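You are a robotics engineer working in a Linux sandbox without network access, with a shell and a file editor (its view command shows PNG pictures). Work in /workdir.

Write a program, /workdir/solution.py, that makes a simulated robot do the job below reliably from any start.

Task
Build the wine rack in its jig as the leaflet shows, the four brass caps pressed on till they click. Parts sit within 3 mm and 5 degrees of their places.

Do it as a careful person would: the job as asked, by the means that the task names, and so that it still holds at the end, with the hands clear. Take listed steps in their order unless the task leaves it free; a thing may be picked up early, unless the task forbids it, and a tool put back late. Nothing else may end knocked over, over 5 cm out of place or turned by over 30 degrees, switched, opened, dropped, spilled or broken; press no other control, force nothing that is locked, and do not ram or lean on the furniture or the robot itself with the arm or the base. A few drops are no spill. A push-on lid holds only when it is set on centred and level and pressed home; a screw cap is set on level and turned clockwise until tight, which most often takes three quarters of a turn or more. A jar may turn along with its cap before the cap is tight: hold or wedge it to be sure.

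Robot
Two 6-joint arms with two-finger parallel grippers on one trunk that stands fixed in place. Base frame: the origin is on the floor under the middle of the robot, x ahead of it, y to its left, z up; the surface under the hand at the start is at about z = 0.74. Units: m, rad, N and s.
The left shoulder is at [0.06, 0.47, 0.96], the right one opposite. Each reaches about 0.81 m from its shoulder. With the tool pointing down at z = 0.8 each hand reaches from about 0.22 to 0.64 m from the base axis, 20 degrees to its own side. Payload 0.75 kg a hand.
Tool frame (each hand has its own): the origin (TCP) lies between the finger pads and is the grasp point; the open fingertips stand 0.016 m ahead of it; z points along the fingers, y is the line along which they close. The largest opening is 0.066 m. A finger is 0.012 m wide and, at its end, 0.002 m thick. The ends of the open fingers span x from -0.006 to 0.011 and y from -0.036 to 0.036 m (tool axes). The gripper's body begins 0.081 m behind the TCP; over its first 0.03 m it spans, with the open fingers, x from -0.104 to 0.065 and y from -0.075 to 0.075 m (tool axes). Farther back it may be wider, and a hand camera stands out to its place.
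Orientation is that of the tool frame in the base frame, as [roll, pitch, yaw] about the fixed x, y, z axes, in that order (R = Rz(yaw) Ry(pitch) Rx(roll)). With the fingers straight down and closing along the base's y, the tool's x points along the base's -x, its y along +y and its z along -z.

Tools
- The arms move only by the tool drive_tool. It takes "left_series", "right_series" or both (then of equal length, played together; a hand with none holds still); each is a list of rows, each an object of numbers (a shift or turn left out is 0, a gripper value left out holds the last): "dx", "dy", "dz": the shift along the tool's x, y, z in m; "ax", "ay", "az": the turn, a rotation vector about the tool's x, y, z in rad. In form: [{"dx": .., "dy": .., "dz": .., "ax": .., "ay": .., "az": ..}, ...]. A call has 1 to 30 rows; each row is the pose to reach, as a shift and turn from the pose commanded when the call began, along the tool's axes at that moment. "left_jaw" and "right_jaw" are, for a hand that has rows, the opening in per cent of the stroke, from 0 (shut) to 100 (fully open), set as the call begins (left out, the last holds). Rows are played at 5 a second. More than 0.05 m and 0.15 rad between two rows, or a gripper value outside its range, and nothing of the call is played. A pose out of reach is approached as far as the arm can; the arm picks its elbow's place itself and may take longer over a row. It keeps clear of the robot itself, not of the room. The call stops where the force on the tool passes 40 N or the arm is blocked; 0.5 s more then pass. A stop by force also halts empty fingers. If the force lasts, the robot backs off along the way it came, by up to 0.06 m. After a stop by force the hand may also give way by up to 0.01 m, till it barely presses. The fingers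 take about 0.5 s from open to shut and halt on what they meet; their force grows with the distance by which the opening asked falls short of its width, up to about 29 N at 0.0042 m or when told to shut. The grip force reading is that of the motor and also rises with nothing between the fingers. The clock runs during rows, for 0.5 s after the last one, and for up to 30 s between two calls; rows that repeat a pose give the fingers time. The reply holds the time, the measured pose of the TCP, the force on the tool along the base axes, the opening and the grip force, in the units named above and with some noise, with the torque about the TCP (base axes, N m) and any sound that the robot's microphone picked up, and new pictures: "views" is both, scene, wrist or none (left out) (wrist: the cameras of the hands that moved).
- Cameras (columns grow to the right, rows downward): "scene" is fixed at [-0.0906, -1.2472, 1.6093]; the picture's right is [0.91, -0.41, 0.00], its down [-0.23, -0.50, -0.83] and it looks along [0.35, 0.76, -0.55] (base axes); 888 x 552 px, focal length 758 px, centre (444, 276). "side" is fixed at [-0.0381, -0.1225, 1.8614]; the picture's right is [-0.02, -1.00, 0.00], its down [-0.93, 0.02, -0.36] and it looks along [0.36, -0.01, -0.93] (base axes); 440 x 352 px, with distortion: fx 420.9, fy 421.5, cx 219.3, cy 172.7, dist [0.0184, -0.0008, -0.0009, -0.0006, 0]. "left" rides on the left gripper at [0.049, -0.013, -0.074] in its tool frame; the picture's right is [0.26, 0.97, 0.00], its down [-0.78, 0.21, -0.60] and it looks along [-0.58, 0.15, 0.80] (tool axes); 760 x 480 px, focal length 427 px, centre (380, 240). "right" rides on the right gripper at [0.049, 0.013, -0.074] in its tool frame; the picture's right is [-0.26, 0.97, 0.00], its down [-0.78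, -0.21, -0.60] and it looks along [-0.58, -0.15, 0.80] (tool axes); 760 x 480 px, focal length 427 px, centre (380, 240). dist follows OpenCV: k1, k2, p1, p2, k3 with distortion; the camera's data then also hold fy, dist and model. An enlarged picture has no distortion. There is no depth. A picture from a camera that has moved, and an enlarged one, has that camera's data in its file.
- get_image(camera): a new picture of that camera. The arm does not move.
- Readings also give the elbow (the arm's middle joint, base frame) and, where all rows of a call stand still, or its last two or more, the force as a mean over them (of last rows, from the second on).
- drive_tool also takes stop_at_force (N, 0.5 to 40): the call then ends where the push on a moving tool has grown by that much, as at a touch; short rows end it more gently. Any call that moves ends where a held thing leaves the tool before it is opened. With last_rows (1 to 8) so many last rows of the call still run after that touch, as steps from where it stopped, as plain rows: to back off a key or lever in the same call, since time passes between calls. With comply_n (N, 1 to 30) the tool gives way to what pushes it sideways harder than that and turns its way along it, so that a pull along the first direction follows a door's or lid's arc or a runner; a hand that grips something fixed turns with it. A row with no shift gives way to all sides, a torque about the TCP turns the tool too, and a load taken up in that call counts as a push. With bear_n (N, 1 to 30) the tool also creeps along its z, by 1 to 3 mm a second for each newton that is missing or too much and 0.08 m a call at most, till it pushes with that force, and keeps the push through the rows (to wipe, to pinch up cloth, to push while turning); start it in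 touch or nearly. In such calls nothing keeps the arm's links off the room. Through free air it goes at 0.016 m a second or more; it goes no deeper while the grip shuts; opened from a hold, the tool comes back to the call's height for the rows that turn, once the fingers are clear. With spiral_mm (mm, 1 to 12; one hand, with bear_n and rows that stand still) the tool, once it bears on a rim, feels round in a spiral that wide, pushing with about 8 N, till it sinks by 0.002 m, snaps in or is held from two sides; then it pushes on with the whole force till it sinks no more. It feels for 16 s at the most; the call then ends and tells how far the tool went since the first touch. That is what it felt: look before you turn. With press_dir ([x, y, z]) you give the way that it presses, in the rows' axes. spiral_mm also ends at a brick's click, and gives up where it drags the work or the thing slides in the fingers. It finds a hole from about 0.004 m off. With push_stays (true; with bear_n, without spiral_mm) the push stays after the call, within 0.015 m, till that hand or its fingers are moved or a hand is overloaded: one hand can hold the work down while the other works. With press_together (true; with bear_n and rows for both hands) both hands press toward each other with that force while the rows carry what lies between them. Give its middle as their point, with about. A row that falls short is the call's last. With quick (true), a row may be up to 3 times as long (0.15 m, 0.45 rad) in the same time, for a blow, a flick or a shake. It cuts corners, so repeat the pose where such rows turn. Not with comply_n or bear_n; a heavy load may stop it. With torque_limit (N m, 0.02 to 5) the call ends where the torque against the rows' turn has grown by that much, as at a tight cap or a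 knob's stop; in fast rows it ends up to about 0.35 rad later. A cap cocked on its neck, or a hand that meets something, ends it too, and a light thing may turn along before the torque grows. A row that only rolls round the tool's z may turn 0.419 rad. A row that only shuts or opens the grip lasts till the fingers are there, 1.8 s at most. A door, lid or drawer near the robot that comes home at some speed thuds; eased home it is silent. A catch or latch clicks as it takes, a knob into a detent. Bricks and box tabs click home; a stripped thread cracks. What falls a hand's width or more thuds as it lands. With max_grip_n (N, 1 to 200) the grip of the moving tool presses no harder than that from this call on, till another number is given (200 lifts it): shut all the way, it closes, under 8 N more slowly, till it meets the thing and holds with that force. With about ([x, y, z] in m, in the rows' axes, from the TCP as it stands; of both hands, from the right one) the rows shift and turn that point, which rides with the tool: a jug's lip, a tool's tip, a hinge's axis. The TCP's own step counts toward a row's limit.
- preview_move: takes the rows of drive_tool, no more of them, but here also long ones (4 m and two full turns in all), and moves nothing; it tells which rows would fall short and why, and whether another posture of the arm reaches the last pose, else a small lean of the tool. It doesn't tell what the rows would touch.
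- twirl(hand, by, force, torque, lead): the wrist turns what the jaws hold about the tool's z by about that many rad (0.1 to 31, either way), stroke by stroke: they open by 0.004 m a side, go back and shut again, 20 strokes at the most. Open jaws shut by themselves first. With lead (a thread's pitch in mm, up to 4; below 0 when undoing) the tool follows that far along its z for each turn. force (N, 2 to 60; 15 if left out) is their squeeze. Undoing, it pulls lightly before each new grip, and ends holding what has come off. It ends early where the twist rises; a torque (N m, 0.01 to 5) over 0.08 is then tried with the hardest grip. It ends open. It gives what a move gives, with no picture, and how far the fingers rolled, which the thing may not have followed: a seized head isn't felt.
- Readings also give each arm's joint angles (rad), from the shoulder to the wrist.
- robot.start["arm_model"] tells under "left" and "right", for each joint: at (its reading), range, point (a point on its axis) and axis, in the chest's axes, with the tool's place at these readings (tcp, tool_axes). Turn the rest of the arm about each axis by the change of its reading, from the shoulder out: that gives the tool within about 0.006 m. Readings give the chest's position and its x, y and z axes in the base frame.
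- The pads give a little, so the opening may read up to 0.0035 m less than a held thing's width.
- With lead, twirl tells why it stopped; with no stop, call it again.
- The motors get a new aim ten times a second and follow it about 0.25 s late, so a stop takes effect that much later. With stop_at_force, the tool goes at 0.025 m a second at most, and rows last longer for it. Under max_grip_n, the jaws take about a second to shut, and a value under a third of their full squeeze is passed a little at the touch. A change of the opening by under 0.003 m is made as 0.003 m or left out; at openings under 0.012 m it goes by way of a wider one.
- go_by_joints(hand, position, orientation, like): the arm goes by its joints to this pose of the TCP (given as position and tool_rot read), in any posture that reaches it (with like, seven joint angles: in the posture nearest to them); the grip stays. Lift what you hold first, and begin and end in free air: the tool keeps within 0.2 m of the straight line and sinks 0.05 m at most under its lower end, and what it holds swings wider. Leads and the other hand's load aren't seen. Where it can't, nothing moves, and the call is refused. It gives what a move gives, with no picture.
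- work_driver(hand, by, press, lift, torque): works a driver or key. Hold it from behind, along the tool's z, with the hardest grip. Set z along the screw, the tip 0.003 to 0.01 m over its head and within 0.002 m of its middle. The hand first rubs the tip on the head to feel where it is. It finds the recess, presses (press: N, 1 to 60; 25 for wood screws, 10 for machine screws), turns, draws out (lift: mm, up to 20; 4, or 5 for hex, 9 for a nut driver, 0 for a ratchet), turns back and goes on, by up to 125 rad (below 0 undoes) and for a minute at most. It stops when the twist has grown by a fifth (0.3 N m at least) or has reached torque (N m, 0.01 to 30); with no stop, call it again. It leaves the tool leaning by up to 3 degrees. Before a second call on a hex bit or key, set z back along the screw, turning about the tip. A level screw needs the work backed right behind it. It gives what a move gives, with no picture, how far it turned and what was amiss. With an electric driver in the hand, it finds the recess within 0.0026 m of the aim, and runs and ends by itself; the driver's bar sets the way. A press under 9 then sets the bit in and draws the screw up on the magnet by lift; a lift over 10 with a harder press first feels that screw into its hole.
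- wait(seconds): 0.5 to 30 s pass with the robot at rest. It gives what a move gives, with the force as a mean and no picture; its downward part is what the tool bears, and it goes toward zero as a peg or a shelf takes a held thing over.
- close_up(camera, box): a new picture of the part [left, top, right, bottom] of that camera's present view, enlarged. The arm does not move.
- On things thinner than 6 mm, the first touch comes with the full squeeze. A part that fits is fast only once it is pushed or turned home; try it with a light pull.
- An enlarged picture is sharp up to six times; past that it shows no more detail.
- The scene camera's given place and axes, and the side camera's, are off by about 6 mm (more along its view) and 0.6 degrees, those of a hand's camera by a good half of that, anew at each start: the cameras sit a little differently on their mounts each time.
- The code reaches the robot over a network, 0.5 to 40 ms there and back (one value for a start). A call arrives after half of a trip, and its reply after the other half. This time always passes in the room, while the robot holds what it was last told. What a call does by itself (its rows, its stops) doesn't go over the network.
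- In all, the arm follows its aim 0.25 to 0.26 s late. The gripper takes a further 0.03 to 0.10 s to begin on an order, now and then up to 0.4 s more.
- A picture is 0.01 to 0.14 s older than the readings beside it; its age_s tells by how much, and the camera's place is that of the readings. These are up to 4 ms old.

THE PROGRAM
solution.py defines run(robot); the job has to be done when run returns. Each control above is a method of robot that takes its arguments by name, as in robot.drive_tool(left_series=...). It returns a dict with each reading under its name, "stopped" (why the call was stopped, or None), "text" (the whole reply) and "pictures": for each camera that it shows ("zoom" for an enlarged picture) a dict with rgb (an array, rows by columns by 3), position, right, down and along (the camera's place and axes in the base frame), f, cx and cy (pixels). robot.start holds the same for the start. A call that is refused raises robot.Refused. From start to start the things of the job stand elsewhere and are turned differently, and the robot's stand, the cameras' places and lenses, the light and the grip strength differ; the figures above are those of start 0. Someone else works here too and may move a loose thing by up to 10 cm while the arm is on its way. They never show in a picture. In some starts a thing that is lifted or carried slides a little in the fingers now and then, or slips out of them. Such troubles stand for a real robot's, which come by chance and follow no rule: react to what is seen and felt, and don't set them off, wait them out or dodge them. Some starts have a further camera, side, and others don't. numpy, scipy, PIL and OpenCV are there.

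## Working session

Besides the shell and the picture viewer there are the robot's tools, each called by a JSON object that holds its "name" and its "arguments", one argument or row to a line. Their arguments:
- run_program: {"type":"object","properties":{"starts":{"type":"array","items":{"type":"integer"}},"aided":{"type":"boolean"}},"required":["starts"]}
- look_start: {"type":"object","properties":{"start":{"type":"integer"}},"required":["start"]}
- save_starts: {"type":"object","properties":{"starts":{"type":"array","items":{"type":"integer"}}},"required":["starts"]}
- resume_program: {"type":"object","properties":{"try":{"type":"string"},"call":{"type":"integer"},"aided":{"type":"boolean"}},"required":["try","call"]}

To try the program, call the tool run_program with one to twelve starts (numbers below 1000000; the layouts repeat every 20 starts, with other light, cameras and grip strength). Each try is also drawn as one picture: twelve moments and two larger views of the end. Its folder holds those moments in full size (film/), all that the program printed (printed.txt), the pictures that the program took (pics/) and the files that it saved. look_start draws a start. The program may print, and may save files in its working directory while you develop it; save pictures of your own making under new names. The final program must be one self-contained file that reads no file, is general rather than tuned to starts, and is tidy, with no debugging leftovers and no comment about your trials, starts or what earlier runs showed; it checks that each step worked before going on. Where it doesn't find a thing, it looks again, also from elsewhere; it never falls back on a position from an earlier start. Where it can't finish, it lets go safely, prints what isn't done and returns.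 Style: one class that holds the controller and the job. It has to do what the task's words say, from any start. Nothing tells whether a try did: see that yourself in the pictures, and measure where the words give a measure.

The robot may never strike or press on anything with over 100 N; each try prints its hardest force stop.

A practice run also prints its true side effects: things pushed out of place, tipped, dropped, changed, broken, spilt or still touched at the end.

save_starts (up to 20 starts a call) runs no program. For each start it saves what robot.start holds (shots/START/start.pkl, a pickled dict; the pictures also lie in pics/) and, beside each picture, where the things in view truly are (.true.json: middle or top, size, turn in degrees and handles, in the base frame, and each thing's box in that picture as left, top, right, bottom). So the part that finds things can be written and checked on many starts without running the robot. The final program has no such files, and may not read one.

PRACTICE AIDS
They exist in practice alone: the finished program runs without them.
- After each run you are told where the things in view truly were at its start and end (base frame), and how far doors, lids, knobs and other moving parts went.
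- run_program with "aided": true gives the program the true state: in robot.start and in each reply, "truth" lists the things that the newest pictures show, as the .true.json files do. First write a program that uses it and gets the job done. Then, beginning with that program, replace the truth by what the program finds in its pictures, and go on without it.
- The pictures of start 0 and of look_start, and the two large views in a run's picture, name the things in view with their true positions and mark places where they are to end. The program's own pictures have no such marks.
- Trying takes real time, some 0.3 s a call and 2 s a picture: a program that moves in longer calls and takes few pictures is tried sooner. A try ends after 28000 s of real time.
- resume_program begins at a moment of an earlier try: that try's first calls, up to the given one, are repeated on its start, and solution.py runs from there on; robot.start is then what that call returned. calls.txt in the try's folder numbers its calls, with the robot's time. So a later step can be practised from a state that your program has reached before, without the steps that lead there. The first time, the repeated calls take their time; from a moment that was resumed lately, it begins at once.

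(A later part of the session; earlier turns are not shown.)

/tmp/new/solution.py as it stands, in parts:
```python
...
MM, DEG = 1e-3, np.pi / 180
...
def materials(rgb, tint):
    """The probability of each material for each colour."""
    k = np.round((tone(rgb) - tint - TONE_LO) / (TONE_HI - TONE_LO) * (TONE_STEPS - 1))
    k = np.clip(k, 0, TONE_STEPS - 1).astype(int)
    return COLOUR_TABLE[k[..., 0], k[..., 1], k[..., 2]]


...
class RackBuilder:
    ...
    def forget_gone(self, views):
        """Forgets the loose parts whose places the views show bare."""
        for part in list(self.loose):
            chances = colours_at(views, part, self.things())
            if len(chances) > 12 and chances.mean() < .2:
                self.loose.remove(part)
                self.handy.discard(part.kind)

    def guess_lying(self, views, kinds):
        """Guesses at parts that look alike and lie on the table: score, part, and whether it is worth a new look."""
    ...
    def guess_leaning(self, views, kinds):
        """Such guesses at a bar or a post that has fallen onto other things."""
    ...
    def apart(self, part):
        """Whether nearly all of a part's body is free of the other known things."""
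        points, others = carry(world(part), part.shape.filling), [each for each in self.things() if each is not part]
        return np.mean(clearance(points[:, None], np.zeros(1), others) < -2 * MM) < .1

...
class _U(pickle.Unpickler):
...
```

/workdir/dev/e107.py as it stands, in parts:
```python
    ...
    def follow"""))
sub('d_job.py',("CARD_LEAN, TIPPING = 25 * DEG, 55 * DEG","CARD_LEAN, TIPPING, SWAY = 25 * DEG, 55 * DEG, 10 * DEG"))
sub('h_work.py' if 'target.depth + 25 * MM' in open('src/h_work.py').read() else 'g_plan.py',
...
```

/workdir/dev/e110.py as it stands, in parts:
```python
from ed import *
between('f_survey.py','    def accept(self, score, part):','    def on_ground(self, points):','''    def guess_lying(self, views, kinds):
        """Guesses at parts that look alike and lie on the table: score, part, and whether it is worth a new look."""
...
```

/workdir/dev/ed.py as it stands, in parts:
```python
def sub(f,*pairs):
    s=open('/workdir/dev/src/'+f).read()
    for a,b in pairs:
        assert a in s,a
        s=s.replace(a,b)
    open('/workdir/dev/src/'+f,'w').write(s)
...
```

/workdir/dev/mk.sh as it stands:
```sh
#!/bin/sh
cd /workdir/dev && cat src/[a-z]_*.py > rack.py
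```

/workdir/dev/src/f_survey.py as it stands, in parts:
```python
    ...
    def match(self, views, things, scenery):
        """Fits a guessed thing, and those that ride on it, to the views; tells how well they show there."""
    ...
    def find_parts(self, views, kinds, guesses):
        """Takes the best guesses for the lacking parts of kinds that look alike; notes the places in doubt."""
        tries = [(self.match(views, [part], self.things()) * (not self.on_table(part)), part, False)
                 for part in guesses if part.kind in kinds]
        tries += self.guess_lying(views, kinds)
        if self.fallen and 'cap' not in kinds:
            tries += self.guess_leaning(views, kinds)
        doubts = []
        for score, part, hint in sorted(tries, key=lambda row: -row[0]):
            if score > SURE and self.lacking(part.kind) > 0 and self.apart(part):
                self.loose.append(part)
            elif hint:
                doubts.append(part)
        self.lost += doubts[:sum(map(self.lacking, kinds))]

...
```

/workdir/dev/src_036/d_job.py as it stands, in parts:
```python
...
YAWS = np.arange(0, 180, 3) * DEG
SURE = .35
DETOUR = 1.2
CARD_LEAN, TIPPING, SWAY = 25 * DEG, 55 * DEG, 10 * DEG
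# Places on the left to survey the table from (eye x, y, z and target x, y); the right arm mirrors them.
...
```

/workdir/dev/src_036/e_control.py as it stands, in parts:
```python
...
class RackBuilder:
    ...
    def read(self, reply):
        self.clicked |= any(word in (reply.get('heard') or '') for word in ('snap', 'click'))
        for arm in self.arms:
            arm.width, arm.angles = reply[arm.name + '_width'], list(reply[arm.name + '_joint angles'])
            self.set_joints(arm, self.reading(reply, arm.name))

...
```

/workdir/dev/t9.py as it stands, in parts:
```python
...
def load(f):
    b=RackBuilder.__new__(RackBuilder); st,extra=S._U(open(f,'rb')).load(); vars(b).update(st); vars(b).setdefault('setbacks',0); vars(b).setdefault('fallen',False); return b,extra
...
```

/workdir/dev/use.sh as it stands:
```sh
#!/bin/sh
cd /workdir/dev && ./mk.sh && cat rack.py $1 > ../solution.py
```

```bash
cd /workdir/dev; python3 - <<'EOF'
a=open('p0.out').read().splitlines(); b=open('p1.out').read().splitlines()
import re
for x,y in zip(a,b):
    kx=re.sub(r' s[\d.]+| \d+s$','',x); ky=re.sub(r' s[\d.]+| \d+s$','',y)
    print(y[:170])
    nx=[float(v) for v in re.findall(r'-?\d+',kx)]; ny=[float(v) for v in re.findall(r'-?\d+',ky)]
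    if len(nx)!=len(ny) or max(abs(u-v) for u,v in zip(nx,ny))>2: print('    OLD',x[:170])
EOF
```

```text
030/62/432 F 3 | cap [-36, 164, -8] r0 p0 s0.49 | lack [] 0 1s
030/62/463 F 3 | post [80, 322, 2] r-1 p-90 s0.71 | lack [] 0 11s
030/62/884 F 3 | cap [57, 447, -8] r0 p-0 s0.40 | lack [] 0 0s
030/62/932 F 14 | | lack [] 0 0s
030/63/1162 F 17 | cap [-14, 424, -8] r-0 p-0 s0.44 | lack [] 0 2s
030/63/415 F 3 | cap [-40, 380, -8] r-0 p0 s0.45 | lack [] 0 1s
030/63/444 F 3 | post [-16, 201, 2] r-7 p-90 s0.69 | lack [] 0 14s
030/63/655 F 3 | middle [79, 313, 1] r-0 p-0 s0.93 | lack [] 0 23s
030/63/722 F 17 | middle [80, 315, 1] r0 p-0 s0.96 | lack [] 0 42s
030/63/983 F 17 | cap [-39, 416, -8] r0 p0 s0.47 | lack [] 0 3s
031/100/136 F 3 | rail [-73, 234, 1] r-180 p-0 s0.85 | lack [] 0 34s
031/100/279 F 3 | cross [-1, 95, 18] r-0 p-0 s0.83 | lack [] 0 32s
031/100/452 F 3 | rail [-24, 286, 2] r90 p-0 s0.93 | lack [] 0 29s
031/100/531 F 17 | rail [-22, 284, 1] r3 p-0 s0.97 | lack [] 0 45s
    OLD 031/100/531 F 17 | rail [-22, 284, 1] r-0 p0 s0.86 | lack [] 0 14s
031/100/597 F 14 | | lack [] 0 1s
031/100/64 - 17 | rail [-142, -268, 1] r-0 p-0 s0.86 | lack [] 0 15s
031/64/157 F 3 | cross [35, 300, 1] r-0 p-0 s0.96 | lack [] 0 29s
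031/64/543 F 3 | cross [-40, -289, 1] r-0 p-0 s0.97 | lack [] 0 29s
031/66/253 - 3 | key [144, -405, 1] r-0 p-0 s0.98 | lack [] 0 7s
031/69/571 F 3 | middle [122, 404, 2] r90 p0 s0.81 | lack [] 0 27s
031/69/647 F 17 | middle [94, 282, 1] r0 p-0 s0.98 | lack [] 0 43s
031/76/617 - 3 | cap [-77, -234, -8] r-0 p0 s0.68 | lack [] 0 1s
032/100/233 F 3 | cross [1, 106, 21] r-0 p-5 s0.85 | lack [] 0 26s
033/120/227 - 3 | middle [83, -390, 1] r-0 p-0 s0.89 | lack [] 0 6s
033/120/64 - 17 | rail [-142, -268, 1] r-0 p-0 s0.88 | lack [] 0 11s
033/72/574 - 3 | middle [31, 293, 1] r0 p-0 s0.87 | lack [] 0 6s
033/79/534 - 17 | rail [-92, 360, 1] r-0 p-0 s0.92 | lack [] 0 11s
033/83/143 - 3 | cross [-90, 336, 1] r0 p0 s0.98 | lack [] 0 6s
033/83/526 F 3 | cross [-9, 269, 1] r-0 p0 s0.97 | lack [] 0 21s
033/96/68 - 3 | cap [191, -200, -8] r-0 p0 s0.71 | lack [] 0 1s
035/84/485 - 17 | rail [-173, -349, 1] r-0 p-0 s0.88 | lack [] 0 9s
035/84/617 F 3 | cross [35, -275, 1] r-0 p0 s1.01 | lack [] 0 22s
036/101/207 F 3 | cross [-33, -259, 19] r89 p0 s0.88 | lack [] 0 29s
```

```bash
cd /workdir/dev; sed -n '33,60p' p0.out | cut -c1-150; echo; (OMP_NUM_THREADS=1 timeout 560 python3 t46.py /tmp/new ../runs/036_start101/views{665,734,748}.pkl > p.out 2>&1 &) ; OMP_NUM_THREADS=1 timeout 560 python3 t46.py /tmp/new ../runs/036_start101/views{720,828}.pkl; sleep 15; cat p.out
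```

```text
036/101/207 F 3 | cross [-33, -259, 19] r89 p0 s0.88 | lack [] 1 34s
036/101/282 F 17 | cross [-151, -172, 1] r-0 p-0 s0.99 | lack [] 0 23s
036/101/416 F 3 | cap [-15, -239, -8] r-0 p-0 s0.72 post [26, 29, 10] r-67 p47 s0.69 | lack [] 0 17s
036/101/665 F 3 | cross [-6, -212, 1] r-180 p0 s0.74 cap [-5, -245, -8] r0 p-0 s0.60 | lack [] 0 12s
036/101/720 F 14 | | lack [] 0 0s
036/101/734 F 3 | cross [-10, -210, 1] r-180 p-0 s0.50 | lack [] 0 16s
036/101/748 F 3 | cross [-9, -210, 1] r-180 p-0 s0.50 | lack [] 0 13s
036/101/828 F 17 | cross [-128, -486, 1] r180 p-0 s0.91 | lack [] 0 14s
036/101/896 F 14 | | lack [] 0 0s
036/101/969 F 14 | | lack [] 0 1s
036/102/245 F 3 | middle [32, 165, 2] r-90 p-0 s0.74 | lack [] 0 14s
036/102/322 F 17 | middle [-107, 283, 1] r0 p-0 s0.92 | lack [] 0 19s
036/102/479 F 3 | post [163, -47, 2] r1 p90 s0.69 | lack [] 0 5s
036/102/692 F 3 | middle [80, -305, 1] r-0 p0 s0.88 | lack [] 0 10s
036/102/751 F 3 | key [119, -191, 1] r180 p-0 s0.91 | lack [] 0 12s
036/102/829 F 17 | key [-126, -313, 2] r-90 p0 s0.81 | lack [] 0 18s
036/102/856 F 3 | key [-129, -340, 1] r-0 p-0 s0.92 | lack [] 0 10s
036/102/96 F 3 | rail [-142, -302, 1] r-0 p0 s0.89 | lack [] 0 9s
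036/103/147 F 3 | rail [-104, 207, 16] r12 p3 s0.90 | lack [] 1 24s
036/103/560 F 3 | rail [-148, 70, 16] r-6 p18 s0.73 | lack [] 1 27s
036/103/653 F 3 | cross [1, -197, 1] r-0 p-0 s0.56 | lack [] 0 11s
036/103/69 - 3 | cap [157, -62, -8] r0 p0 s0.68 | lack [] 0 1s

036/101/720 F 14 | | lack [] 0 0s
036/101/828 F 17 | cross [-128, -485, 1] r-180 p-0 s1.02 | lack [] 0 34s
036/101/665 F 3 | cross [-6, -212, 1] r-180 p0 s0.74 cap [-5, -245, -8] r-0 p-0 s0.62 | lack [] 0 21s
```

```bash
cd /workdir/dev; sleep 20; cat p.out; cat > t47.py <<'EOF'
import sys,pickle,time,glob
sys.path.insert(0,'/tmp/new')
from solution import *
import solution as S
def thaw(v):
    v.rgb=cv2.imdecode(v.rgb,1).astype(np.float32); v.chance=materials(cv2.resize(v.rgb,None,fx=.5,fy=.5,interpolation=cv2.INTER_AREA),v.tint); return v
f=sys.argv[1]
b=RackBuilder.__new__(RackBuilder); st,views=S._U(open(f,'rb')).load(); vars(b).update(st)
views=[thaw(v) for v in views]; b.forget_gone(views)
def d(p): T=p.pose; return '%s %s r%.0f p%.1f y%.1f'%(p.kind,(T[:3,3]/MM).round().astype(int).tolist(),np.degrees(np.arctan2(T[2,1],T[2,2])),np.degrees(np.arcsin(T[2,0])),np.degrees(np.arctan2(T[1,0],T[0,0])))
kinds=('rail','cross')
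for s,p,h in b.guess_lying(views,kinds)+b.guess_leaning(views,kinds): print('%.2f'%s,d(p),h,b.apart(p))
EOF
python3 t47.py ../runs/036_start101/views665.pkl
```

```text
036/101/665 F 3 | cross [-6, -212, 1] r-180 p0 s0.74 cap [-5, -245, -8] r-0 p-0 s0.62 | lack [] 0 21s
036/101/734 F 3 | cross [-10, -209, 15] r177 p-6 s0.91 | lack [] 0 29s
036/101/748 F 3 | cross [-10, -209, 15] r-177 p6 s0.94 | lack [] 0 25s
0.74 cross [-6, -212, 1] r-180 p0.0 y52.7 True True
0.10 cross [-46, -88, 2] r-90 p0.0 y131.4 False False
0.06 rail [34, -247, 2] r-90 p0.0 y14.5 False True
0.23 rail [-205, 202, 1] r-180 p-0.0 y90.2 False True
0.27 cross [-17, -167, 104] r71 p-53.4 y27.2 True True
0.21 cross [-7, -161, 96] r-21 p-61.7 y16.5 False True
0.30 cross [-14, -173, 90] r169 p-46.0 y33.6 True True
```

```bash
cd /workdir/dev; cat > e111.py <<'EOF'
from ed import *
sub('f_survey.py',("""        if self.fallen and 'cap' not in kinds:
            tries += self.guess_leaning(views, kinds)
""","""        certain = sum(score > CERTAIN for score, _, _ in tries)
        if self.fallen and 'cap' not in kinds and certain < sum(map(self.lacking, kinds)):
            tries += self.guess_leaning(views, kinds)
"""))
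sub('d_job.py',("SURE = .35\nDETOUR = 1.2\n","SURE, CERTAIN = .35, .8  # Scores of a match between a model and the pictures.\nDETOUR = 1.2  # The cost of one more move.\n"))
EOF
python3 e111.py; ./mk.sh; awk 'length>120{print FILENAME": "FNR": "length}' rack.py; python3 -m pyflakes rack.py 2>&1 | head; python3 -m pycodestyle --max-line-length=120 rack.py 2>&1 | head -20; python3 - <<'EOF'
import re
L=open('rack.py').read().split('\n')
for i,l in enumerate(L):
    if re.match(r'(def|class) ',l):
        j=i-1
        while L[j].startswith(('#','@')): j-=1
        n=0
        while L[j]=='': n+=1;j-=1
        if n!=2 and not L[j].startswith('# ---'): print('top',i+1,n,l[:40])
    if l.startswith('    def ') or l.startswith('    # ---') or l.startswith('# ---'):
        j=i-1
        while L[j].strip().startswith('@'): j-=1
        n=0
        while L[j]=='': n+=1;j-=1
        if l.startswith('# ---'):
            if n!=2: print('sec',i+1,n,l[-40:])
        elif n>1 or (n==0 and not L[j].strip().endswith(('"""',':'))): print('meth',i+1,n,l[:70])
    if l!=l.rstrip(): print('trail',i+1)
print(len(L))
EOF
```

```text
python3.13: No module named pyflakes
python3.13: No module named pycodestyle
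meth 1198 0     # ------------------------------------------------------------ fin
meth 1400 2     # ------------------------------------------------------------ pla
1909
```

```bash
cd /workdir/dev; python3 - <<'EOF'
import re
for f in ('e_control','f_survey','g_plan','h_work'):
    p='src/%s.py'%f; s=open(p).read()
    s=s.strip('\n')+'\n'
    if f!='e_control': s='\n'+s
    open(p,'w').write(s)
EOF
./mk.sh; grep -n -B3 -A2 -E "^    # -----|^def run|^# -----.*controller" rack.py | cut -c1-90 | head -90; python3 - <<'EOF'
import ast,sys
src=open('/workdir/dev/rack.py').read(); t=ast.parse(src)
import re
names=set()
for n in ast.walk(t):
    if isinstance(n,ast.FunctionDef): names.add(n.name)
for n in t.body:
    if isinstance(n,ast.Assign):
        for x in ast.walk(n):
            if isinstance(x,ast.Name) and isinstance(x.ctx,ast.Store): names.add(x.id)
for n in sorted(names):
    if len(re.findall(r'\b'+n+r'\b',src))<2: print('unused',n)
EOF
```

```text
834-MOST_SETBACKS, MOST_MOVES = 12, 80
835-
836-
837:# ---------------------------------------------------------------- the controller and 
838-
839-class RackBuilder:
--
851-        self.arms = [self.make_arm(name) for name in ('left', 'right')]
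852-        self.read(robot.start)
853-
854:    # ------------------------------------------------------------ the arms
855-
856-    def make_arm(self, name):
--
998-                return True
999-        return np.linalg.norm(self.miss(arm, goal), axis=1).max() < 4 * within
1000-
1001:    # ------------------------------------------------------------ keeping clear
1002-
1003-    def things(self):
--
1092-        path = self.route(arm, rest, arm.width) if np.abs(arm.q - rest).max() > .1 el
1093-        return path is not None and self.follow(arm, path)
1094-
1095:    # ------------------------------------------------------------ looking
1096-
1097-    def picture(self, arm, focus=None, zoom=1):
--
1196-        support, *found = max(tries, key=lambda row: row[0])
1197-        jaws.pose, jaws.cov = found if support > .35 else known
1198-
1199:    # ------------------------------------------------------------ finding things
1200-
1201-    def find_jig(self):
--
1397-                views += self.look_about(guess.pose[:3, 3])
1398-            self.survey(views, list(filter(self.astray, guesses)))
1399-
1400:    # ------------------------------------------------------------ planning
1401-
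1402-    def stance_costs(self, arm, handling, jaws, obstacles, worst=1):
--
1582-                return move
1583-        return next(filter(None, (self.rescue(move.part) for move in moves[1:])), Non
1584-
1585:    # ------------------------------------------------------------ taking a part
1586-
1587-    def take(self, move):
--
1631-    def withdraw(self, arm, handling):
1632-        self.drive(arm, self.line(arm, world(arm.jaws) @ shift(z=-handling.back)))
1633-
1634:    # ------------------------------------------------------------ putting it in its 
1635-
1636-    def place_for(self, target):
--
1873-            if arm.held:
1874-                self.lose(arm.held)
1875-
1876:    # ------------------------------------------------------------ the job
1877-
1878-    def step(self):
--
1904-        print(f'Not done. Still to be fitted: {missing}.' if missing else 'The rack i
1905-
1906-
1907:def run(robot):
1908-    RackBuilder(robot).run()
unused __init__
```

```bash
cd /workdir/dev; df -h /workdir | tail -1; rm -rf src_037; cp -r src src_037; ./use.sh w_dev.py; cat st.sh
```

```text
/dev/vda        252G   26G   57G  31% /
#!/bin/sh
for d in ../runs/$1_*; do echo "$d $(tail -1 $d/dbg.txt | cut -c1-40) snaps $(grep -c 'HEARD snap' $d/dbg.txt) thud $(grep -c 'HEARD thud' $d/dbg.txt) stops $(grep -c STOP $d/dbg.txt) lose $(grep -c LOSE $d/dbg.txt) takeF $(grep -c 'take False' $d/dbg.txt) enterF $(grep -c 'enter False' $d/dbg.txt) aside $(grep -c ASIDE $d/dbg.txt)"; done
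```

{"name": "run_program", "arguments": {
  "starts": [98,99,107,108,109,110,111,112,113,114,115,116]
}}

```text
start 98: the program ran to its end; ended at 1402 s after 755 calls; force stops 0; side effects: none; picture: runs/037_start98/film.png
truly, at the start (base frame, m): oak rail middle [0.325, 0.25, 0.749], turned 95.0 degrees; oak rail middle [0.384, -0.418, 0.749], turned -82.0 degrees; oak cross bar middle [0.485, -0.409, 0.749], turned -94.0 degrees; oak cross bar middle [0.436, 0.239, 0.749], turned -84.0 degrees; dark cross bar middle [0.556, 0.211, 0.749], turned -90.0 degrees; dark key bar middle [0.592, -0.385, 0.749], turned -88.0 degrees; oak rail middle [0.381, 0.248, 0.749], turned -91.0 degrees; oak rail middle [0.316, -0.43, 0.749], turned -91.0 degrees; oak cross bar middle [0.438, -0.384, 0.749], turned -90.0 degrees; oak cross bar middle [0.499, 0.195, 0.749], turned -93.0 degrees; dark cross bar middle [0.539, -0.393, 0.749], turned -90.0 degrees; dark key bar middle [0.6, 0.213, 0.749], turned -91.0 degrees; oak post middle [0.648, 0.09, 0.819], turned 90.0 degrees; oak post middle [0.648, 0.04, 0.819], turned 90.0 degrees; oak post middle [0.648, -0.01, 0.819], turned 90.0 degrees; oak post middle [0.648, -0.06, 0.819], turned 90.0 degrees
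truly, at the end (base frame, m): oak rail middle [0.361, -0.086, 0.881], turned -90.0 degrees; oak rail middle [0.569, -0.085, 0.758], turned 90.0 degrees; oak cross bar middle [0.465, -0.189, 0.758], turned -180.0 degrees; oak cross bar middle [0.465, 0.019, 0.758], turned 0.0 degrees; dark cross bar middle [0.465, -0.085, 0.881], turned 0.0 degrees; dark key bar middle [0.465, -0.085, 0.758], turned -90.0 degrees; oak rail middle [0.361, -0.085, 0.758], turned 90.0 degrees; oak rail middle [0.569, -0.085, 0.881], turned 90.0 degrees; oak cross bar middle [0.465, -0.189, 0.881], turned -180.0 degrees; oak cross bar middle [0.466, 0.019, 0.881], turned 0.0 degrees; dark cross bar middle [0.465, -0.085, 0.758], turned -180.0 degrees; dark key bar middle [0.465, -0.085, 0.881], turned -90.0 degrees; oak post middle [0.361, 0.019, 0.824], turned -15.0 degrees; oak post middle [0.569, 0.019, 0.824], turned 90.0 degrees; oak post middle [0.361, -0.19, 0.824], turned 30.0 degrees; oak post middle [0.569, -0.189, 0.824], turned 46.0 degrees
The rack is built; all caps have clicked.
built 20

start 99: the program ran to its end; ended at 1403 s after 766 calls; force stops 0; side effects: none; picture: runs/037_start99/film.png
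truly, at the start (base frame, m): oak rail middle [0.318, 0.228, 0.749], turned -92.0 degrees; oak rail middle [0.384, -0.409, 0.749], turned -86.0 degrees; oak cross bar middle [0.485, -0.418, 0.749], turned -90.0 degrees; oak cross bar middle [0.425, 0.212, 0.749], turned -88.0 degrees; dark cross bar middle [0.555, 0.224, 0.749], turned -87.0 degrees; dark key bar middle [0.588, -0.386, 0.749], turned -91.0 degrees; oak rail middle [0.374, 0.19, 0.749], turned 92.0 degrees; oak rail middle [0.32, -0.279, 0.749], turned -81.0 degrees; oak cross bar middle [0.438, -0.401, 0.749], turned -89.0 degrees; oak cross bar middle [0.493, 0.186, 0.749], turned -93.0 degrees; dark cross bar middle [0.537, -0.375, 0.749], turned -92.0 degrees; dark key bar middle [0.627, 0.244, 0.749], turned -99.0 degrees; oak post middle [0.648, 0.09, 0.819], turned 90.0 degrees; oak post middle [0.648, 0.04, 0.819], turned 90.0 degrees; oak post middle [0.648, -0.01, 0.819], turned 90.0 degrees; oak post middle [0.648, -0.06, 0.819], turned 90.0 degrees
truly, at the end (base frame, m): oak rail middle [0.361, -0.085, 0.881], turned 90.0 degrees; oak rail middle [0.569, -0.085, 0.881], turned -90.0 degrees; oak cross bar middle [0.464, -0.189, 0.758], turned -180.0 degrees; oak cross bar middle [0.466, 0.019, 0.881], turned -180.0 degrees; dark cross bar middle [0.466, -0.085, 0.881], turned 0.0 degrees; dark key bar middle [0.465, -0.085, 0.758], turned -90.0 degrees; oak rail middle [0.361, -0.085, 0.758], turned -90.0 degrees; oak rail middle [0.569, -0.085, 0.758], turned 90.0 degrees; oak cross bar middle [0.465, -0.189, 0.881], turned -180.0 degrees; oak cross bar middle [0.465, 0.019, 0.758], turned 0.0 degrees; dark cross bar middle [0.465, -0.085, 0.758], turned 0.0 degrees; dark key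 bar middle [0.465, -0.085, 0.881], turned -90.0 degrees; oak post middle [0.361, 0.018, 0.824], turned -30.0 degrees; oak post middle [0.57, 0.019, 0.824], turned 30.0 degrees; oak post middle [0.361, -0.189, 0.824], turned -165.0 degrees; oak post middle [0.569, -0.189, 0.824], turned 166.0 degrees
The rack is built; all caps have clicked.
built 20

start 107: the program ran to its end; ended at 1359 s after 764 calls; force stops 0; side effects: none; picture: runs/037_start107/film.png
truly, at the start (base frame, m): oak rail middle [0.253, 0.234, 0.749], turned -90.0 degrees; oak rail middle [0.325, -0.352, 0.749], turned -93.0 degrees; oak cross bar middle [0.438, -0.421, 0.749], turned -88.0 degrees; oak cross bar middle [0.388, 0.224, 0.749], turned -91.0 degrees; dark cross bar middle [0.496, 0.223, 0.749], turned -85.0 degrees; dark key bar middle [0.543, -0.368, 0.749], turned -89.0 degrees; oak rail middle [0.322, 0.222, 0.749], turned -89.0 degrees; oak rail middle [0.265, -0.407, 0.749], turned -96.0 degrees; oak cross bar middle [0.376, -0.376, 0.749], turned 87.0 degrees; oak cross bar middle [0.438, 0.211, 0.749], turned -94.0 degrees; dark cross bar middle [0.489, -0.367, 0.749], turned -89.0 degrees; dark key bar middle [0.552, 0.223, 0.749], turned -94.0 degrees; oak post middle [0.598, 0.09, 0.819], turned 90.0 degrees; oak post middle [0.598, 0.04, 0.819], turned 90.0 degrees; oak post middle [0.598, -0.01, 0.819], turned 90.0 degrees; oak post middle [0.598, -0.06, 0.819], turned 90.0 degrees
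truly, at the end (base frame, m): oak rail middle [0.311, -0.085, 0.758], turned 90.0 degrees; oak rail middle [0.519, -0.085, 0.758], turned 90.0 degrees; oak cross bar middle [0.415, -0.188, 0.758], turned -180.0 degrees; oak cross bar middle [0.415, 0.019, 0.881], turned 0.0 degrees; dark cross bar middle [0.415, -0.085, 0.881], turned 0.0 degrees; dark key bar middle [0.415, -0.084, 0.758], turned 90.0 degrees; oak rail middle [0.311, -0.085, 0.881], turned 90.0 degrees; oak rail middle [0.519, -0.084, 0.881], turned 90.0 degrees; oak cross bar middle [0.415, -0.189, 0.881], turned 0.0 degrees; oak cross bar middle [0.415, 0.02, 0.758], turned 0.0 degrees; dark cross bar middle [0.415, -0.084, 0.758], turned -180.0 degrees; dark key bar middle [0.415, -0.085, 0.881], turned -90.0 degrees; oak post middle [0.519, 0.02, 0.824], turned 30.0 degrees; oak post middle [0.311, 0.019, 0.824], turned -30.0 degrees; oak post middle [0.311, -0.189, 0.824], turned 30.0 degrees; oak post middle [0.519, -0.188, 0.824], turned 30.0 degrees
The rack is built; all caps have clicked.
built 20

start 108: the program ran to its end; ended at 1460 s after 785 calls; force stops 0; side effects: none; picture: runs/037_start108/film.png
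truly, at the start (base frame, m): oak rail middle [0.303, 0.01, 0.749], turned 82.0 degrees; oak rail middle [0.392, -0.376, 0.749], turned -92.0 degrees; oak cross bar middle [0.477, -0.372, 0.749], turned -91.0 degrees; oak cross bar middle [0.446, 0.238, 0.749], turned -91.0 degrees; dark cross bar middle [0.546, 0.216, 0.749], turned -93.0 degrees; dark key bar middle [0.657, -0.424, 0.749], turned 86.0 degrees; oak rail middle [0.386, 0.23, 0.749], turned -82.0 degrees; oak rail middle [0.323, -0.342, 0.749], turned 98.0 degrees; oak cross bar middle [0.438, -0.384, 0.749], turned -90.0 degrees; oak cross bar middle [0.489, 0.199, 0.749], turned -89.0 degrees; dark cross bar middle [0.553, -0.483, 0.749], turned -80.0 degrees; dark key bar middle [0.606, 0.233, 0.749], turned -93.0 degrees; oak post middle [0.648, 0.09, 0.819], turned 90.0 degrees; oak post middle [0.648, 0.04, 0.819], turned 90.0 degrees; oak post middle [0.648, -0.01, 0.819], turned 90.0 degrees; oak post middle [0.648, -0.06, 0.819], turned 90.0 degrees
truly, at the end (base frame, m): oak rail middle [0.361, -0.085, 0.758], turned 90.0 degrees; oak rail middle [0.569, -0.085, 0.881], turned -90.0 degrees; oak cross bar middle [0.465, -0.189, 0.881], turned 180.0 degrees; oak cross bar middle [0.465, 0.019, 0.758], turned 180.0 degrees; dark cross bar middle [0.465, -0.085, 0.881], turned 0.0 degrees; dark key bar middle [0.465, -0.085, 0.758], turned 90.0 degrees; oak rail middle [0.361, -0.085, 0.881], turned 90.0 degrees; oak rail middle [0.569, -0.085, 0.758], turned -90.0 degrees; oak cross bar middle [0.465, -0.189, 0.758], turned 180.0 degrees; oak cross bar middle [0.465, 0.019, 0.881], turned 0.0 degrees; dark cross bar middle [0.465, -0.085, 0.758], turned 0.0 degrees; dark key bar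 middle [0.465, -0.085, 0.881], turned -90.0 degrees; oak post middle [0.361, 0.019, 0.824], turned -30.0 degrees; oak post middle [0.569, 0.018, 0.824], turned 30.0 degrees; oak post middle [0.361, -0.189, 0.824], turned -164.0 degrees; oak post middle [0.569, -0.189, 0.824], turned 45.0 degrees
The rack is built; all caps have clicked.
built 20

start 109: the program ran to its end; ended at 1460 s after 829 calls; force stops 0; side effects: none; picture: runs/037_start109/film.png
truly, at the start (base frame, m): oak rail middle [0.27, 0.073, 0.749], turned 88.0 degrees; oak rail middle [0.34, -0.407, 0.749], turned -91.0 degrees; oak cross bar middle [0.439, -0.376, 0.749], turned -87.0 degrees; oak cross bar middle [0.515, 0.232, 0.749], turned -86.0 degrees; dark cross bar middle [0.638, 0.242, 0.749], turned -88.0 degrees; dark key bar middle [0.556, -0.428, 0.749], turned -83.0 degrees; oak rail middle [0.356, 0.182, 0.749], turned -77.0 degrees; oak rail middle [0.264, -0.381, 0.749], turned -96.0 degrees; oak cross bar middle [0.383, -0.352, 0.749], turned -89.0 degrees; oak cross bar middle [0.443, 0.183, 0.749], turned -82.0 degrees; dark cross bar middle [0.489, -0.388, 0.749], turned -91.0 degrees; dark key bar middle [0.577, 0.245, 0.749], turned -94.0 degrees; oak post middle [0.598, 0.09, 0.819], turned 90.0 degrees; oak post middle [0.598, 0.04, 0.819], turned 90.0 degrees; oak post middle [0.598, -0.01, 0.819], turned 90.0 degrees; oak post middle [0.598, -0.06, 0.819], turned 90.0 degrees
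truly, at the end (base frame, m): oak rail middle [0.311, -0.085, 0.758], turned -90.0 degrees; oak rail middle [0.52, -0.085, 0.881], turned 90.0 degrees; oak cross bar middle [0.415, -0.189, 0.881], turned 180.0 degrees; oak cross bar middle [0.416, 0.019, 0.881], turned 0.0 degrees; dark cross bar middle [0.416, -0.084, 0.881], turned 180.0 degrees; dark key bar middle [0.415, -0.085, 0.758], turned 90.0 degrees; oak rail middle [0.312, -0.084, 0.881], turned 90.0 degrees; oak rail middle [0.519, -0.085, 0.758], turned 90.0 degrees; oak cross bar middle [0.415, -0.189, 0.758], turned 180.0 degrees; oak cross bar middle [0.416, 0.019, 0.758], turned 0.0 degrees; dark cross bar middle [0.415, -0.085, 0.758], turned 180.0 degrees; dark key bar middle [0.416, -0.085, 0.881], turned -90.0 degrees; oak post middle [0.312, 0.02, 0.824], turned -46.0 degrees; oak post middle [0.52, 0.019, 0.824], turned 74.0 degrees; oak post middle [0.311, -0.188, 0.824], turned 30.0 degrees; oak post middle [0.519, -0.189, 0.824], turned 30.0 degrees
The rack is built; all caps have clicked.
built 20

start 110: the program ran to its end; ended at 1416 s after 772 calls; force stops 0; side effects: none; picture: runs/037_start110/film.png
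truly, at the start (base frame, m): oak rail middle [0.315, 0.303, 0.749], turned -94.0 degrees; oak rail middle [0.392, -0.278, 0.749], turned -89.0 degrees; oak cross bar middle [0.495, -0.326, 0.749], turned -97.0 degrees; oak cross bar middle [0.442, 0.311, 0.749], turned -92.0 degrees; dark cross bar middle [0.543, 0.328, 0.749], turned -84.0 degrees; dark key bar middle [0.603, -0.303, 0.749], turned -90.0 degrees; oak rail middle [0.377, 0.321, 0.749], turned -95.0 degrees; oak rail middle [0.314, -0.288, 0.749], turned 73.0 degrees; oak cross bar middle [0.438, -0.308, 0.749], turned -92.0 degrees; oak cross bar middle [0.492, 0.314, 0.749], turned -91.0 degrees; dark cross bar middle [0.551, -0.318, 0.749], turned -87.0 degrees; dark key bar middle [0.644, 0.342, 0.749], turned -109.0 degrees; oak post middle [0.648, 0.19, 0.819], turned 90.0 degrees; oak post middle [0.648, 0.14, 0.819], turned 90.0 degrees; oak post middle [0.648, 0.09, 0.819], turned 90.0 degrees; oak post middle [0.648, 0.04, 0.819], turned 90.0 degrees
truly, at the end (base frame, m): oak rail middle [0.361, 0.015, 0.881], turned 90.0 degrees; oak rail middle [0.569, 0.015, 0.758], turned 90.0 degrees; oak cross bar middle [0.466, -0.089, 0.758], turned 0.0 degrees; oak cross bar middle [0.464, 0.119, 0.758], turned 0.0 degrees; dark cross bar middle [0.465, 0.015, 0.758], turned 0.0 degrees; dark key bar middle [0.465, 0.015, 0.881], turned -90.0 degrees; oak rail middle [0.569, 0.015, 0.881], turned -90.0 degrees; oak rail middle [0.361, 0.015, 0.758], turned -90.0 degrees; oak cross bar middle [0.466, -0.089, 0.881], turned 0.0 degrees; oak cross bar middle [0.465, 0.119, 0.881], turned 0.0 degrees; dark cross bar middle [0.465, 0.015, 0.881], turned -180.0 degrees; dark key bar middle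 [0.465, 0.015, 0.758], turned 90.0 degrees; oak post middle [0.362, -0.09, 0.824], turned 45.0 degrees; oak post middle [0.361, 0.119, 0.824], turned -45.0 degrees; oak post middle [0.569, 0.119, 0.824], turned 30.0 degrees; oak post middle [0.57, -0.089, 0.824], turned 72.0 degrees
The rack is built; all caps have clicked.
built 20

start 111: the program ran to its end; ended at 1490 s after 825 calls; force stops 0; side effects: none; picture: runs/037_start111/film.png
truly, at the start (base frame, m): oak rail middle [0.295, 0.184, 0.749], turned -90.0 degrees; oak rail middle [0.382, -0.518, 0.749], turned -96.0 degrees; oak cross bar middle [0.478, -0.352, 0.749], turned -92.0 degrees; oak cross bar middle [0.437, 0.205, 0.749], turned -96.0 degrees; dark cross bar middle [0.552, 0.242, 0.749], turned -85.0 degrees; dark key bar middle [0.616, -0.405, 0.749], turned -89.0 degrees; oak rail middle [0.37, 0.206, 0.749], turned -83.0 degrees; oak rail middle [0.308, -0.337, 0.749], turned -90.0 degrees; oak cross bar middle [0.433, -0.394, 0.749], turned -89.0 degrees; oak cross bar middle [0.492, 0.214, 0.749], turned -91.0 degrees; dark cross bar middle [0.54, -0.413, 0.749], turned -87.0 degrees; dark key bar middle [0.599, 0.2, 0.749], turned -90.0 degrees; oak post middle [0.648, 0.09, 0.819], turned 90.0 degrees; oak post middle [0.648, 0.04, 0.819], turned 90.0 degrees; oak post middle [0.648, -0.01, 0.819], turned 90.0 degrees; oak post middle [0.648, -0.06, 0.819], turned 90.0 degrees
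truly, at the end (base frame, m): oak rail middle [0.361, -0.085, 0.881], turned 90.0 degrees; oak rail middle [0.569, -0.084, 0.881], turned -90.0 degrees; oak cross bar middle [0.465, -0.189, 0.881], turned -180.0 degrees; oak cross bar middle [0.465, 0.019, 0.881], turned 0.0 degrees; dark cross bar middle [0.465, -0.085, 0.881], turned 0.0 degrees; dark key bar middle [0.465, -0.085, 0.758], turned -90.0 degrees; oak rail middle [0.361, -0.085, 0.758], turned 90.0 degrees; oak rail middle [0.569, -0.085, 0.758], turned 90.0 degrees; oak cross bar middle [0.465, -0.189, 0.758], turned 0.0 degrees; oak cross bar middle [0.465, 0.019, 0.758], turned 0.0 degrees; dark cross bar middle [0.465, -0.085, 0.758], turned -180.0 degrees; dark key bar middle [0.465, -0.085, 0.881], turned -90.0 degrees; oak post middle [0.361, 0.019, 0.824], turned -30.0 degrees; oak post middle [0.569, 0.019, 0.824], turned 30.0 degrees; oak post middle [0.361, -0.189, 0.824], turned 33.0 degrees; oak post middle [0.569, -0.188, 0.824], turned 167.0 degrees
The rack is built; all caps have clicked.
built 20

start 112: the program ran to its end; ended at 1495 s after 827 calls; force stops 0; side effects: none; picture: runs/037_start112/film.png
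truly, at the start (base frame, m): oak rail middle [0.303, -0.078, 0.749], turned 83.0 degrees; oak rail middle [0.394, -0.388, 0.749], turned -94.0 degrees; oak cross bar middle [0.5, -0.401, 0.749], turned -96.0 degrees; oak cross bar middle [0.31, 0.227, 0.749], turned -96.0 degrees; dark cross bar middle [0.551, 0.239, 0.749], turned -90.0 degrees; dark key bar middle [0.6, -0.386, 0.749], turned -90.0 degrees; oak rail middle [0.44, 0.224, 0.749], turned -88.0 degrees; oak rail middle [0.345, -0.384, 0.749], turned -87.0 degrees; oak cross bar middle [0.448, -0.363, 0.749], turned -90.0 degrees; oak cross bar middle [0.496, 0.193, 0.749], turned -86.0 degrees; dark cross bar middle [0.56, -0.353, 0.749], turned -91.0 degrees; dark key bar middle [0.591, 0.246, 0.749], turned -89.0 degrees; oak post middle [0.648, 0.09, 0.819], turned 90.0 degrees; oak post middle [0.648, 0.04, 0.819], turned 90.0 degrees; oak post middle [0.648, -0.01, 0.819], turned 90.0 degrees; oak post middle [0.648, -0.06, 0.819], turned 90.0 degrees
truly, at the end (base frame, m): oak rail middle [0.361, -0.085, 0.758], turned 90.0 degrees; oak rail middle [0.57, -0.085, 0.881], turned -90.0 degrees; oak cross bar middle [0.466, -0.189, 0.758], turned -180.0 degrees; oak cross bar middle [0.465, 0.019, 0.758], turned -180.0 degrees; dark cross bar middle [0.466, -0.085, 0.881], turned 0.0 degrees; dark key bar middle [0.465, -0.085, 0.758], turned -90.0 degrees; oak rail middle [0.362, -0.086, 0.881], turned -90.0 degrees; oak rail middle [0.569, -0.085, 0.758], turned 90.0 degrees; oak cross bar middle [0.466, -0.189, 0.881], turned -180.0 degrees; oak cross bar middle [0.465, 0.019, 0.881], turned 0.0 degrees; dark cross bar middle [0.465, -0.085, 0.758], turned 0.0 degrees; dark key bar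 middle [0.466, -0.085, 0.881], turned -90.0 degrees; oak post middle [0.361, 0.018, 0.824], turned 0.0 degrees; oak post middle [0.57, 0.019, 0.824], turned 30.0 degrees; oak post middle [0.362, -0.19, 0.824], turned 30.0 degrees; oak post middle [0.57, -0.189, 0.824], turned 45.0 degrees
The rack is built; all caps have clicked.
built 20

start 113: the program ran to its end; ended at 1484 s after 789 calls; force stops 0; side effects: none; picture: runs/037_start113/film.png
truly, at the start (base frame, m): oak rail middle [0.325, 0.256, 0.749], turned -100.0 degrees; oak rail middle [0.345, -0.373, 0.749], turned -100.0 degrees; oak cross bar middle [0.482, -0.375, 0.749], turned -91.0 degrees; oak cross bar middle [0.447, 0.204, 0.749], turned -93.0 degrees; dark cross bar middle [0.535, 0.218, 0.749], turned -92.0 degrees; dark key bar middle [0.597, -0.404, 0.749], turned -96.0 degrees; oak rail middle [0.396, 0.23, 0.749], turned -91.0 degrees; oak rail middle [0.287, -0.327, 0.749], turned -90.0 degrees; oak cross bar middle [0.425, -0.388, 0.749], turned -95.0 degrees; oak cross bar middle [0.492, 0.214, 0.749], turned -91.0 degrees; dark cross bar middle [0.54, -0.422, 0.749], turned -93.0 degrees; dark key bar middle [0.585, 0.191, 0.749], turned -90.0 degrees; oak post middle [0.648, 0.09, 0.819], turned 90.0 degrees; oak post middle [0.648, 0.04, 0.819], turned 90.0 degrees; oak post middle [0.648, -0.01, 0.819], turned 90.0 degrees; oak post middle [0.648, -0.06, 0.819], turned 90.0 degrees
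truly, at the end (base frame, m): oak rail middle [0.361, -0.085, 0.881], turned 90.0 degrees; oak rail middle [0.569, -0.085, 0.758], turned 90.0 degrees; oak cross bar middle [0.466, -0.189, 0.881], turned -180.0 degrees; oak cross bar middle [0.465, 0.019, 0.881], turned 0.0 degrees; dark cross bar middle [0.465, -0.085, 0.881], turned 0.0 degrees; dark key bar middle [0.465, -0.084, 0.758], turned -90.0 degrees; oak rail middle [0.361, -0.085, 0.758], turned 90.0 degrees; oak rail middle [0.569, -0.084, 0.881], turned 90.0 degrees; oak cross bar middle [0.465, -0.189, 0.758], turned -180.0 degrees; oak cross bar middle [0.465, 0.02, 0.758], turned 0.0 degrees; dark cross bar middle [0.465, -0.084, 0.758], turned -180.0 degrees; dark key bar middle [0.465, -0.085, 0.881], turned -90.0 degrees; oak post middle [0.361, 0.019, 0.824], turned -31.0 degrees; oak post middle [0.569, 0.019, 0.824], turned 30.0 degrees; oak post middle [0.362, -0.189, 0.824], turned 30.0 degrees; oak post middle [0.57, -0.188, 0.824], turned 165.0 degrees
The rack is built; all caps have clicked.
built 20

start 114: the program ran to its end; ended at 1457 s after 792 calls; force stops 1, the hardest at 40 N; side effects: none; picture: runs/037_start114/film.png
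truly, at the start (base frame, m): oak rail middle [0.328, 0.328, 0.749], turned -95.0 degrees; oak rail middle [0.398, -0.306, 0.749], turned -88.0 degrees; oak cross bar middle [0.489, -0.266, 0.749], turned -93.0 degrees; oak cross bar middle [0.426, 0.335, 0.749], turned -90.0 degrees; dark cross bar middle [0.557, 0.292, 0.749], turned -89.0 degrees; dark key bar middle [0.6, -0.286, 0.749], turned -90.0 degrees; oak rail middle [0.379, 0.338, 0.749], turned -93.0 degrees; oak rail middle [0.318, -0.241, 0.749], turned 89.0 degrees; oak cross bar middle [0.442, -0.293, 0.749], turned -88.0 degrees; oak cross bar middle [0.479, 0.306, 0.749], turned -97.0 degrees; dark cross bar middle [0.546, -0.33, 0.749], turned -85.0 degrees; dark key bar middle [0.6, 0.313, 0.749], turned -91.0 degrees; oak post middle [0.648, 0.19, 0.819], turned 90.0 degrees; oak post middle [0.648, 0.14, 0.819], turned 90.0 degrees; oak post middle [0.648, 0.09, 0.819], turned 90.0 degrees; oak post middle [0.648, 0.04, 0.819], turned 90.0 degrees
truly, at the end (base frame, m): oak rail middle [0.569, 0.016, 0.881], turned 90.0 degrees; oak rail middle [0.569, 0.015, 0.758], turned -90.0 degrees; oak cross bar middle [0.464, -0.089, 0.758], turned 0.0 degrees; oak cross bar middle [0.465, 0.119, 0.881], turned 0.0 degrees; dark cross bar middle [0.465, 0.015, 0.758], turned 0.0 degrees; dark key bar middle [0.465, 0.015, 0.881], turned -90.0 degrees; oak rail middle [0.361, 0.015, 0.881], turned 90.0 degrees; oak rail middle [0.361, 0.015, 0.758], turned -90.0 degrees; oak cross bar middle [0.465, -0.089, 0.881], turned 0.0 degrees; oak cross bar middle [0.465, 0.119, 0.758], turned 0.0 degrees; dark cross bar middle [0.465, 0.015, 0.881], turned -180.0 degrees; dark key bar middle [0.465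, 0.015, 0.758], turned -90.0 degrees; oak post middle [0.36, -0.089, 0.824], turned 27.0 degrees; oak post middle [0.361, 0.118, 0.824], turned -15.0 degrees; oak post middle [0.569, 0.12, 0.824], turned 30.0 degrees; oak post middle [0.568, -0.089, 0.824], turned 45.0 degrees
The rack is built; all caps have clicked.
built 20

start 115: the program ran to its end; ended at 1481 s after 803 calls; force stops 0; side effects: none; picture: runs/037_start115/film.png
truly, at the start (base frame, m): oak rail middle [0.32, 0.182, 0.749], turned -95.0 degrees; oak rail middle [0.385, -0.353, 0.749], turned 95.0 degrees; oak cross bar middle [0.492, -0.382, 0.749], turned -90.0 degrees; oak cross bar middle [0.671, 0.243, 0.749], turned -80.0 degrees; dark cross bar middle [0.534, 0.225, 0.749], turned -90.0 degrees; dark key bar middle [0.589, -0.374, 0.749], turned -89.0 degrees; oak rail middle [0.414, 0.194, 0.749], turned -80.0 degrees; oak rail middle [0.315, -0.326, 0.749], turned -82.0 degrees; oak cross bar middle [0.441, -0.42, 0.749], turned -91.0 degrees; oak cross bar middle [0.476, 0.2, 0.749], turned -91.0 degrees; dark cross bar middle [0.54, -0.409, 0.749], turned -91.0 degrees; dark key bar middle [0.601, 0.221, 0.749], turned -92.0 degrees; oak post middle [0.648, 0.09, 0.819], turned 90.0 degrees; oak post middle [0.648, 0.04, 0.819], turned 90.0 degrees; oak post middle [0.648, -0.01, 0.819], turned 90.0 degrees; oak post middle [0.648, -0.06, 0.819], turned 90.0 degrees
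truly, at the end (base frame, m): oak rail middle [0.362, -0.085, 0.881], turned 90.0 degrees; oak rail middle [0.569, -0.085, 0.881], turned 90.0 degrees; oak cross bar middle [0.465, -0.189, 0.758], turned 180.0 degrees; oak cross bar middle [0.466, 0.019, 0.758], turned 0.0 degrees; dark cross bar middle [0.466, -0.085, 0.881], turned 0.0 degrees; dark key bar middle [0.465, -0.085, 0.758], turned -90.0 degrees; oak rail middle [0.361, -0.085, 0.758], turned 90.0 degrees; oak rail middle [0.569, -0.085, 0.758], turned 90.0 degrees; oak cross bar middle [0.465, -0.189, 0.881], turned 0.0 degrees; oak cross bar middle [0.466, 0.019, 0.881], turned 0.0 degrees; dark cross bar middle [0.465, -0.085, 0.758], turned 0.0 degrees; dark key bar middle [0.466, -0.085, 0.881], turned -90.0 degrees; oak post middle [0.362, 0.019, 0.824], turned 15.0 degrees; oak post middle [0.57, 0.019, 0.824], turned 75.0 degrees; oak post middle [0.361, -0.189, 0.824], turned -165.0 degrees; oak post middle [0.569, -0.189, 0.824], turned 165.0 degrees
The rack is built; all caps have clicked.
built 20

start 116: the program ran to its end; ended at 1723 s after 926 calls; force stops 2, the hardest at 40 N; side effects: none; picture: runs/037_start116/film.png
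truly, at the start (base frame, m): oak rail middle [0.305, 0.256, 0.749], turned -91.0 degrees; oak rail middle [0.387, -0.369, 0.749], turned 94.0 degrees; oak cross bar middle [0.485, -0.285, 0.749], turned -86.0 degrees; oak cross bar middle [0.444, 0.331, 0.749], turned -94.0 degrees; dark cross bar middle [0.544, 0.288, 0.749], turned -85.0 degrees; dark key bar middle [0.61, -0.314, 0.749], turned -95.0 degrees; oak rail middle [0.365, 0.324, 0.749], turned -98.0 degrees; oak rail middle [0.312, -0.27, 0.749], turned -94.0 degrees; oak cross bar middle [0.437, -0.257, 0.749], turned -89.0 degrees; oak cross bar middle [0.494, 0.325, 0.749], turned -90.0 degrees; dark cross bar middle [0.536, -0.262, 0.749], turned -87.0 degrees; dark key bar middle [0.6, 0.313, 0.749], turned -91.0 degrees; oak post middle [0.648, 0.19, 0.819], turned 90.0 degrees; oak post middle [0.648, 0.14, 0.819], turned 90.0 degrees; oak post middle [0.648, 0.09, 0.819], turned 90.0 degrees; oak post middle [0.648, 0.04, 0.819], turned 90.0 degrees
truly, at the end (base frame, m): oak rail middle [0.362, 0.015, 0.881], turned 90.0 degrees; oak rail middle [0.569, 0.015, 0.758], turned -90.0 degrees; oak cross bar middle [0.466, -0.089, 0.881], turned 0.0 degrees; oak cross bar middle [0.465, 0.119, 0.881], turned 0.0 degrees; dark cross bar middle [0.466, 0.015, 0.881], turned -180.0 degrees; dark key bar middle [0.465, 0.015, 0.758], turned -90.0 degrees; oak rail middle [0.57, 0.015, 0.881], turned -90.0 degrees; oak rail middle [0.361, 0.015, 0.758], turned 90.0 degrees; oak cross bar middle [0.466, -0.089, 0.758], turned -180.0 degrees; oak cross bar middle [0.466, 0.119, 0.758], turned 0.0 degrees; dark cross bar middle [0.465, 0.015, 0.758], turned -180.0 degrees; dark key bar middle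 [0.466, 0.015, 0.881], turned -90.0 degrees; oak post middle [0.362, -0.089, 0.824], turned 59.0 degrees; oak post middle [0.361, 0.119, 0.824], turned -15.0 degrees; oak post middle [0.569, 0.119, 0.824], turned 31.0 degrees; oak post middle [0.57, -0.089, 0.824], turned 44.0 degrees
The rack is built; all caps have clicked.
built 20
```

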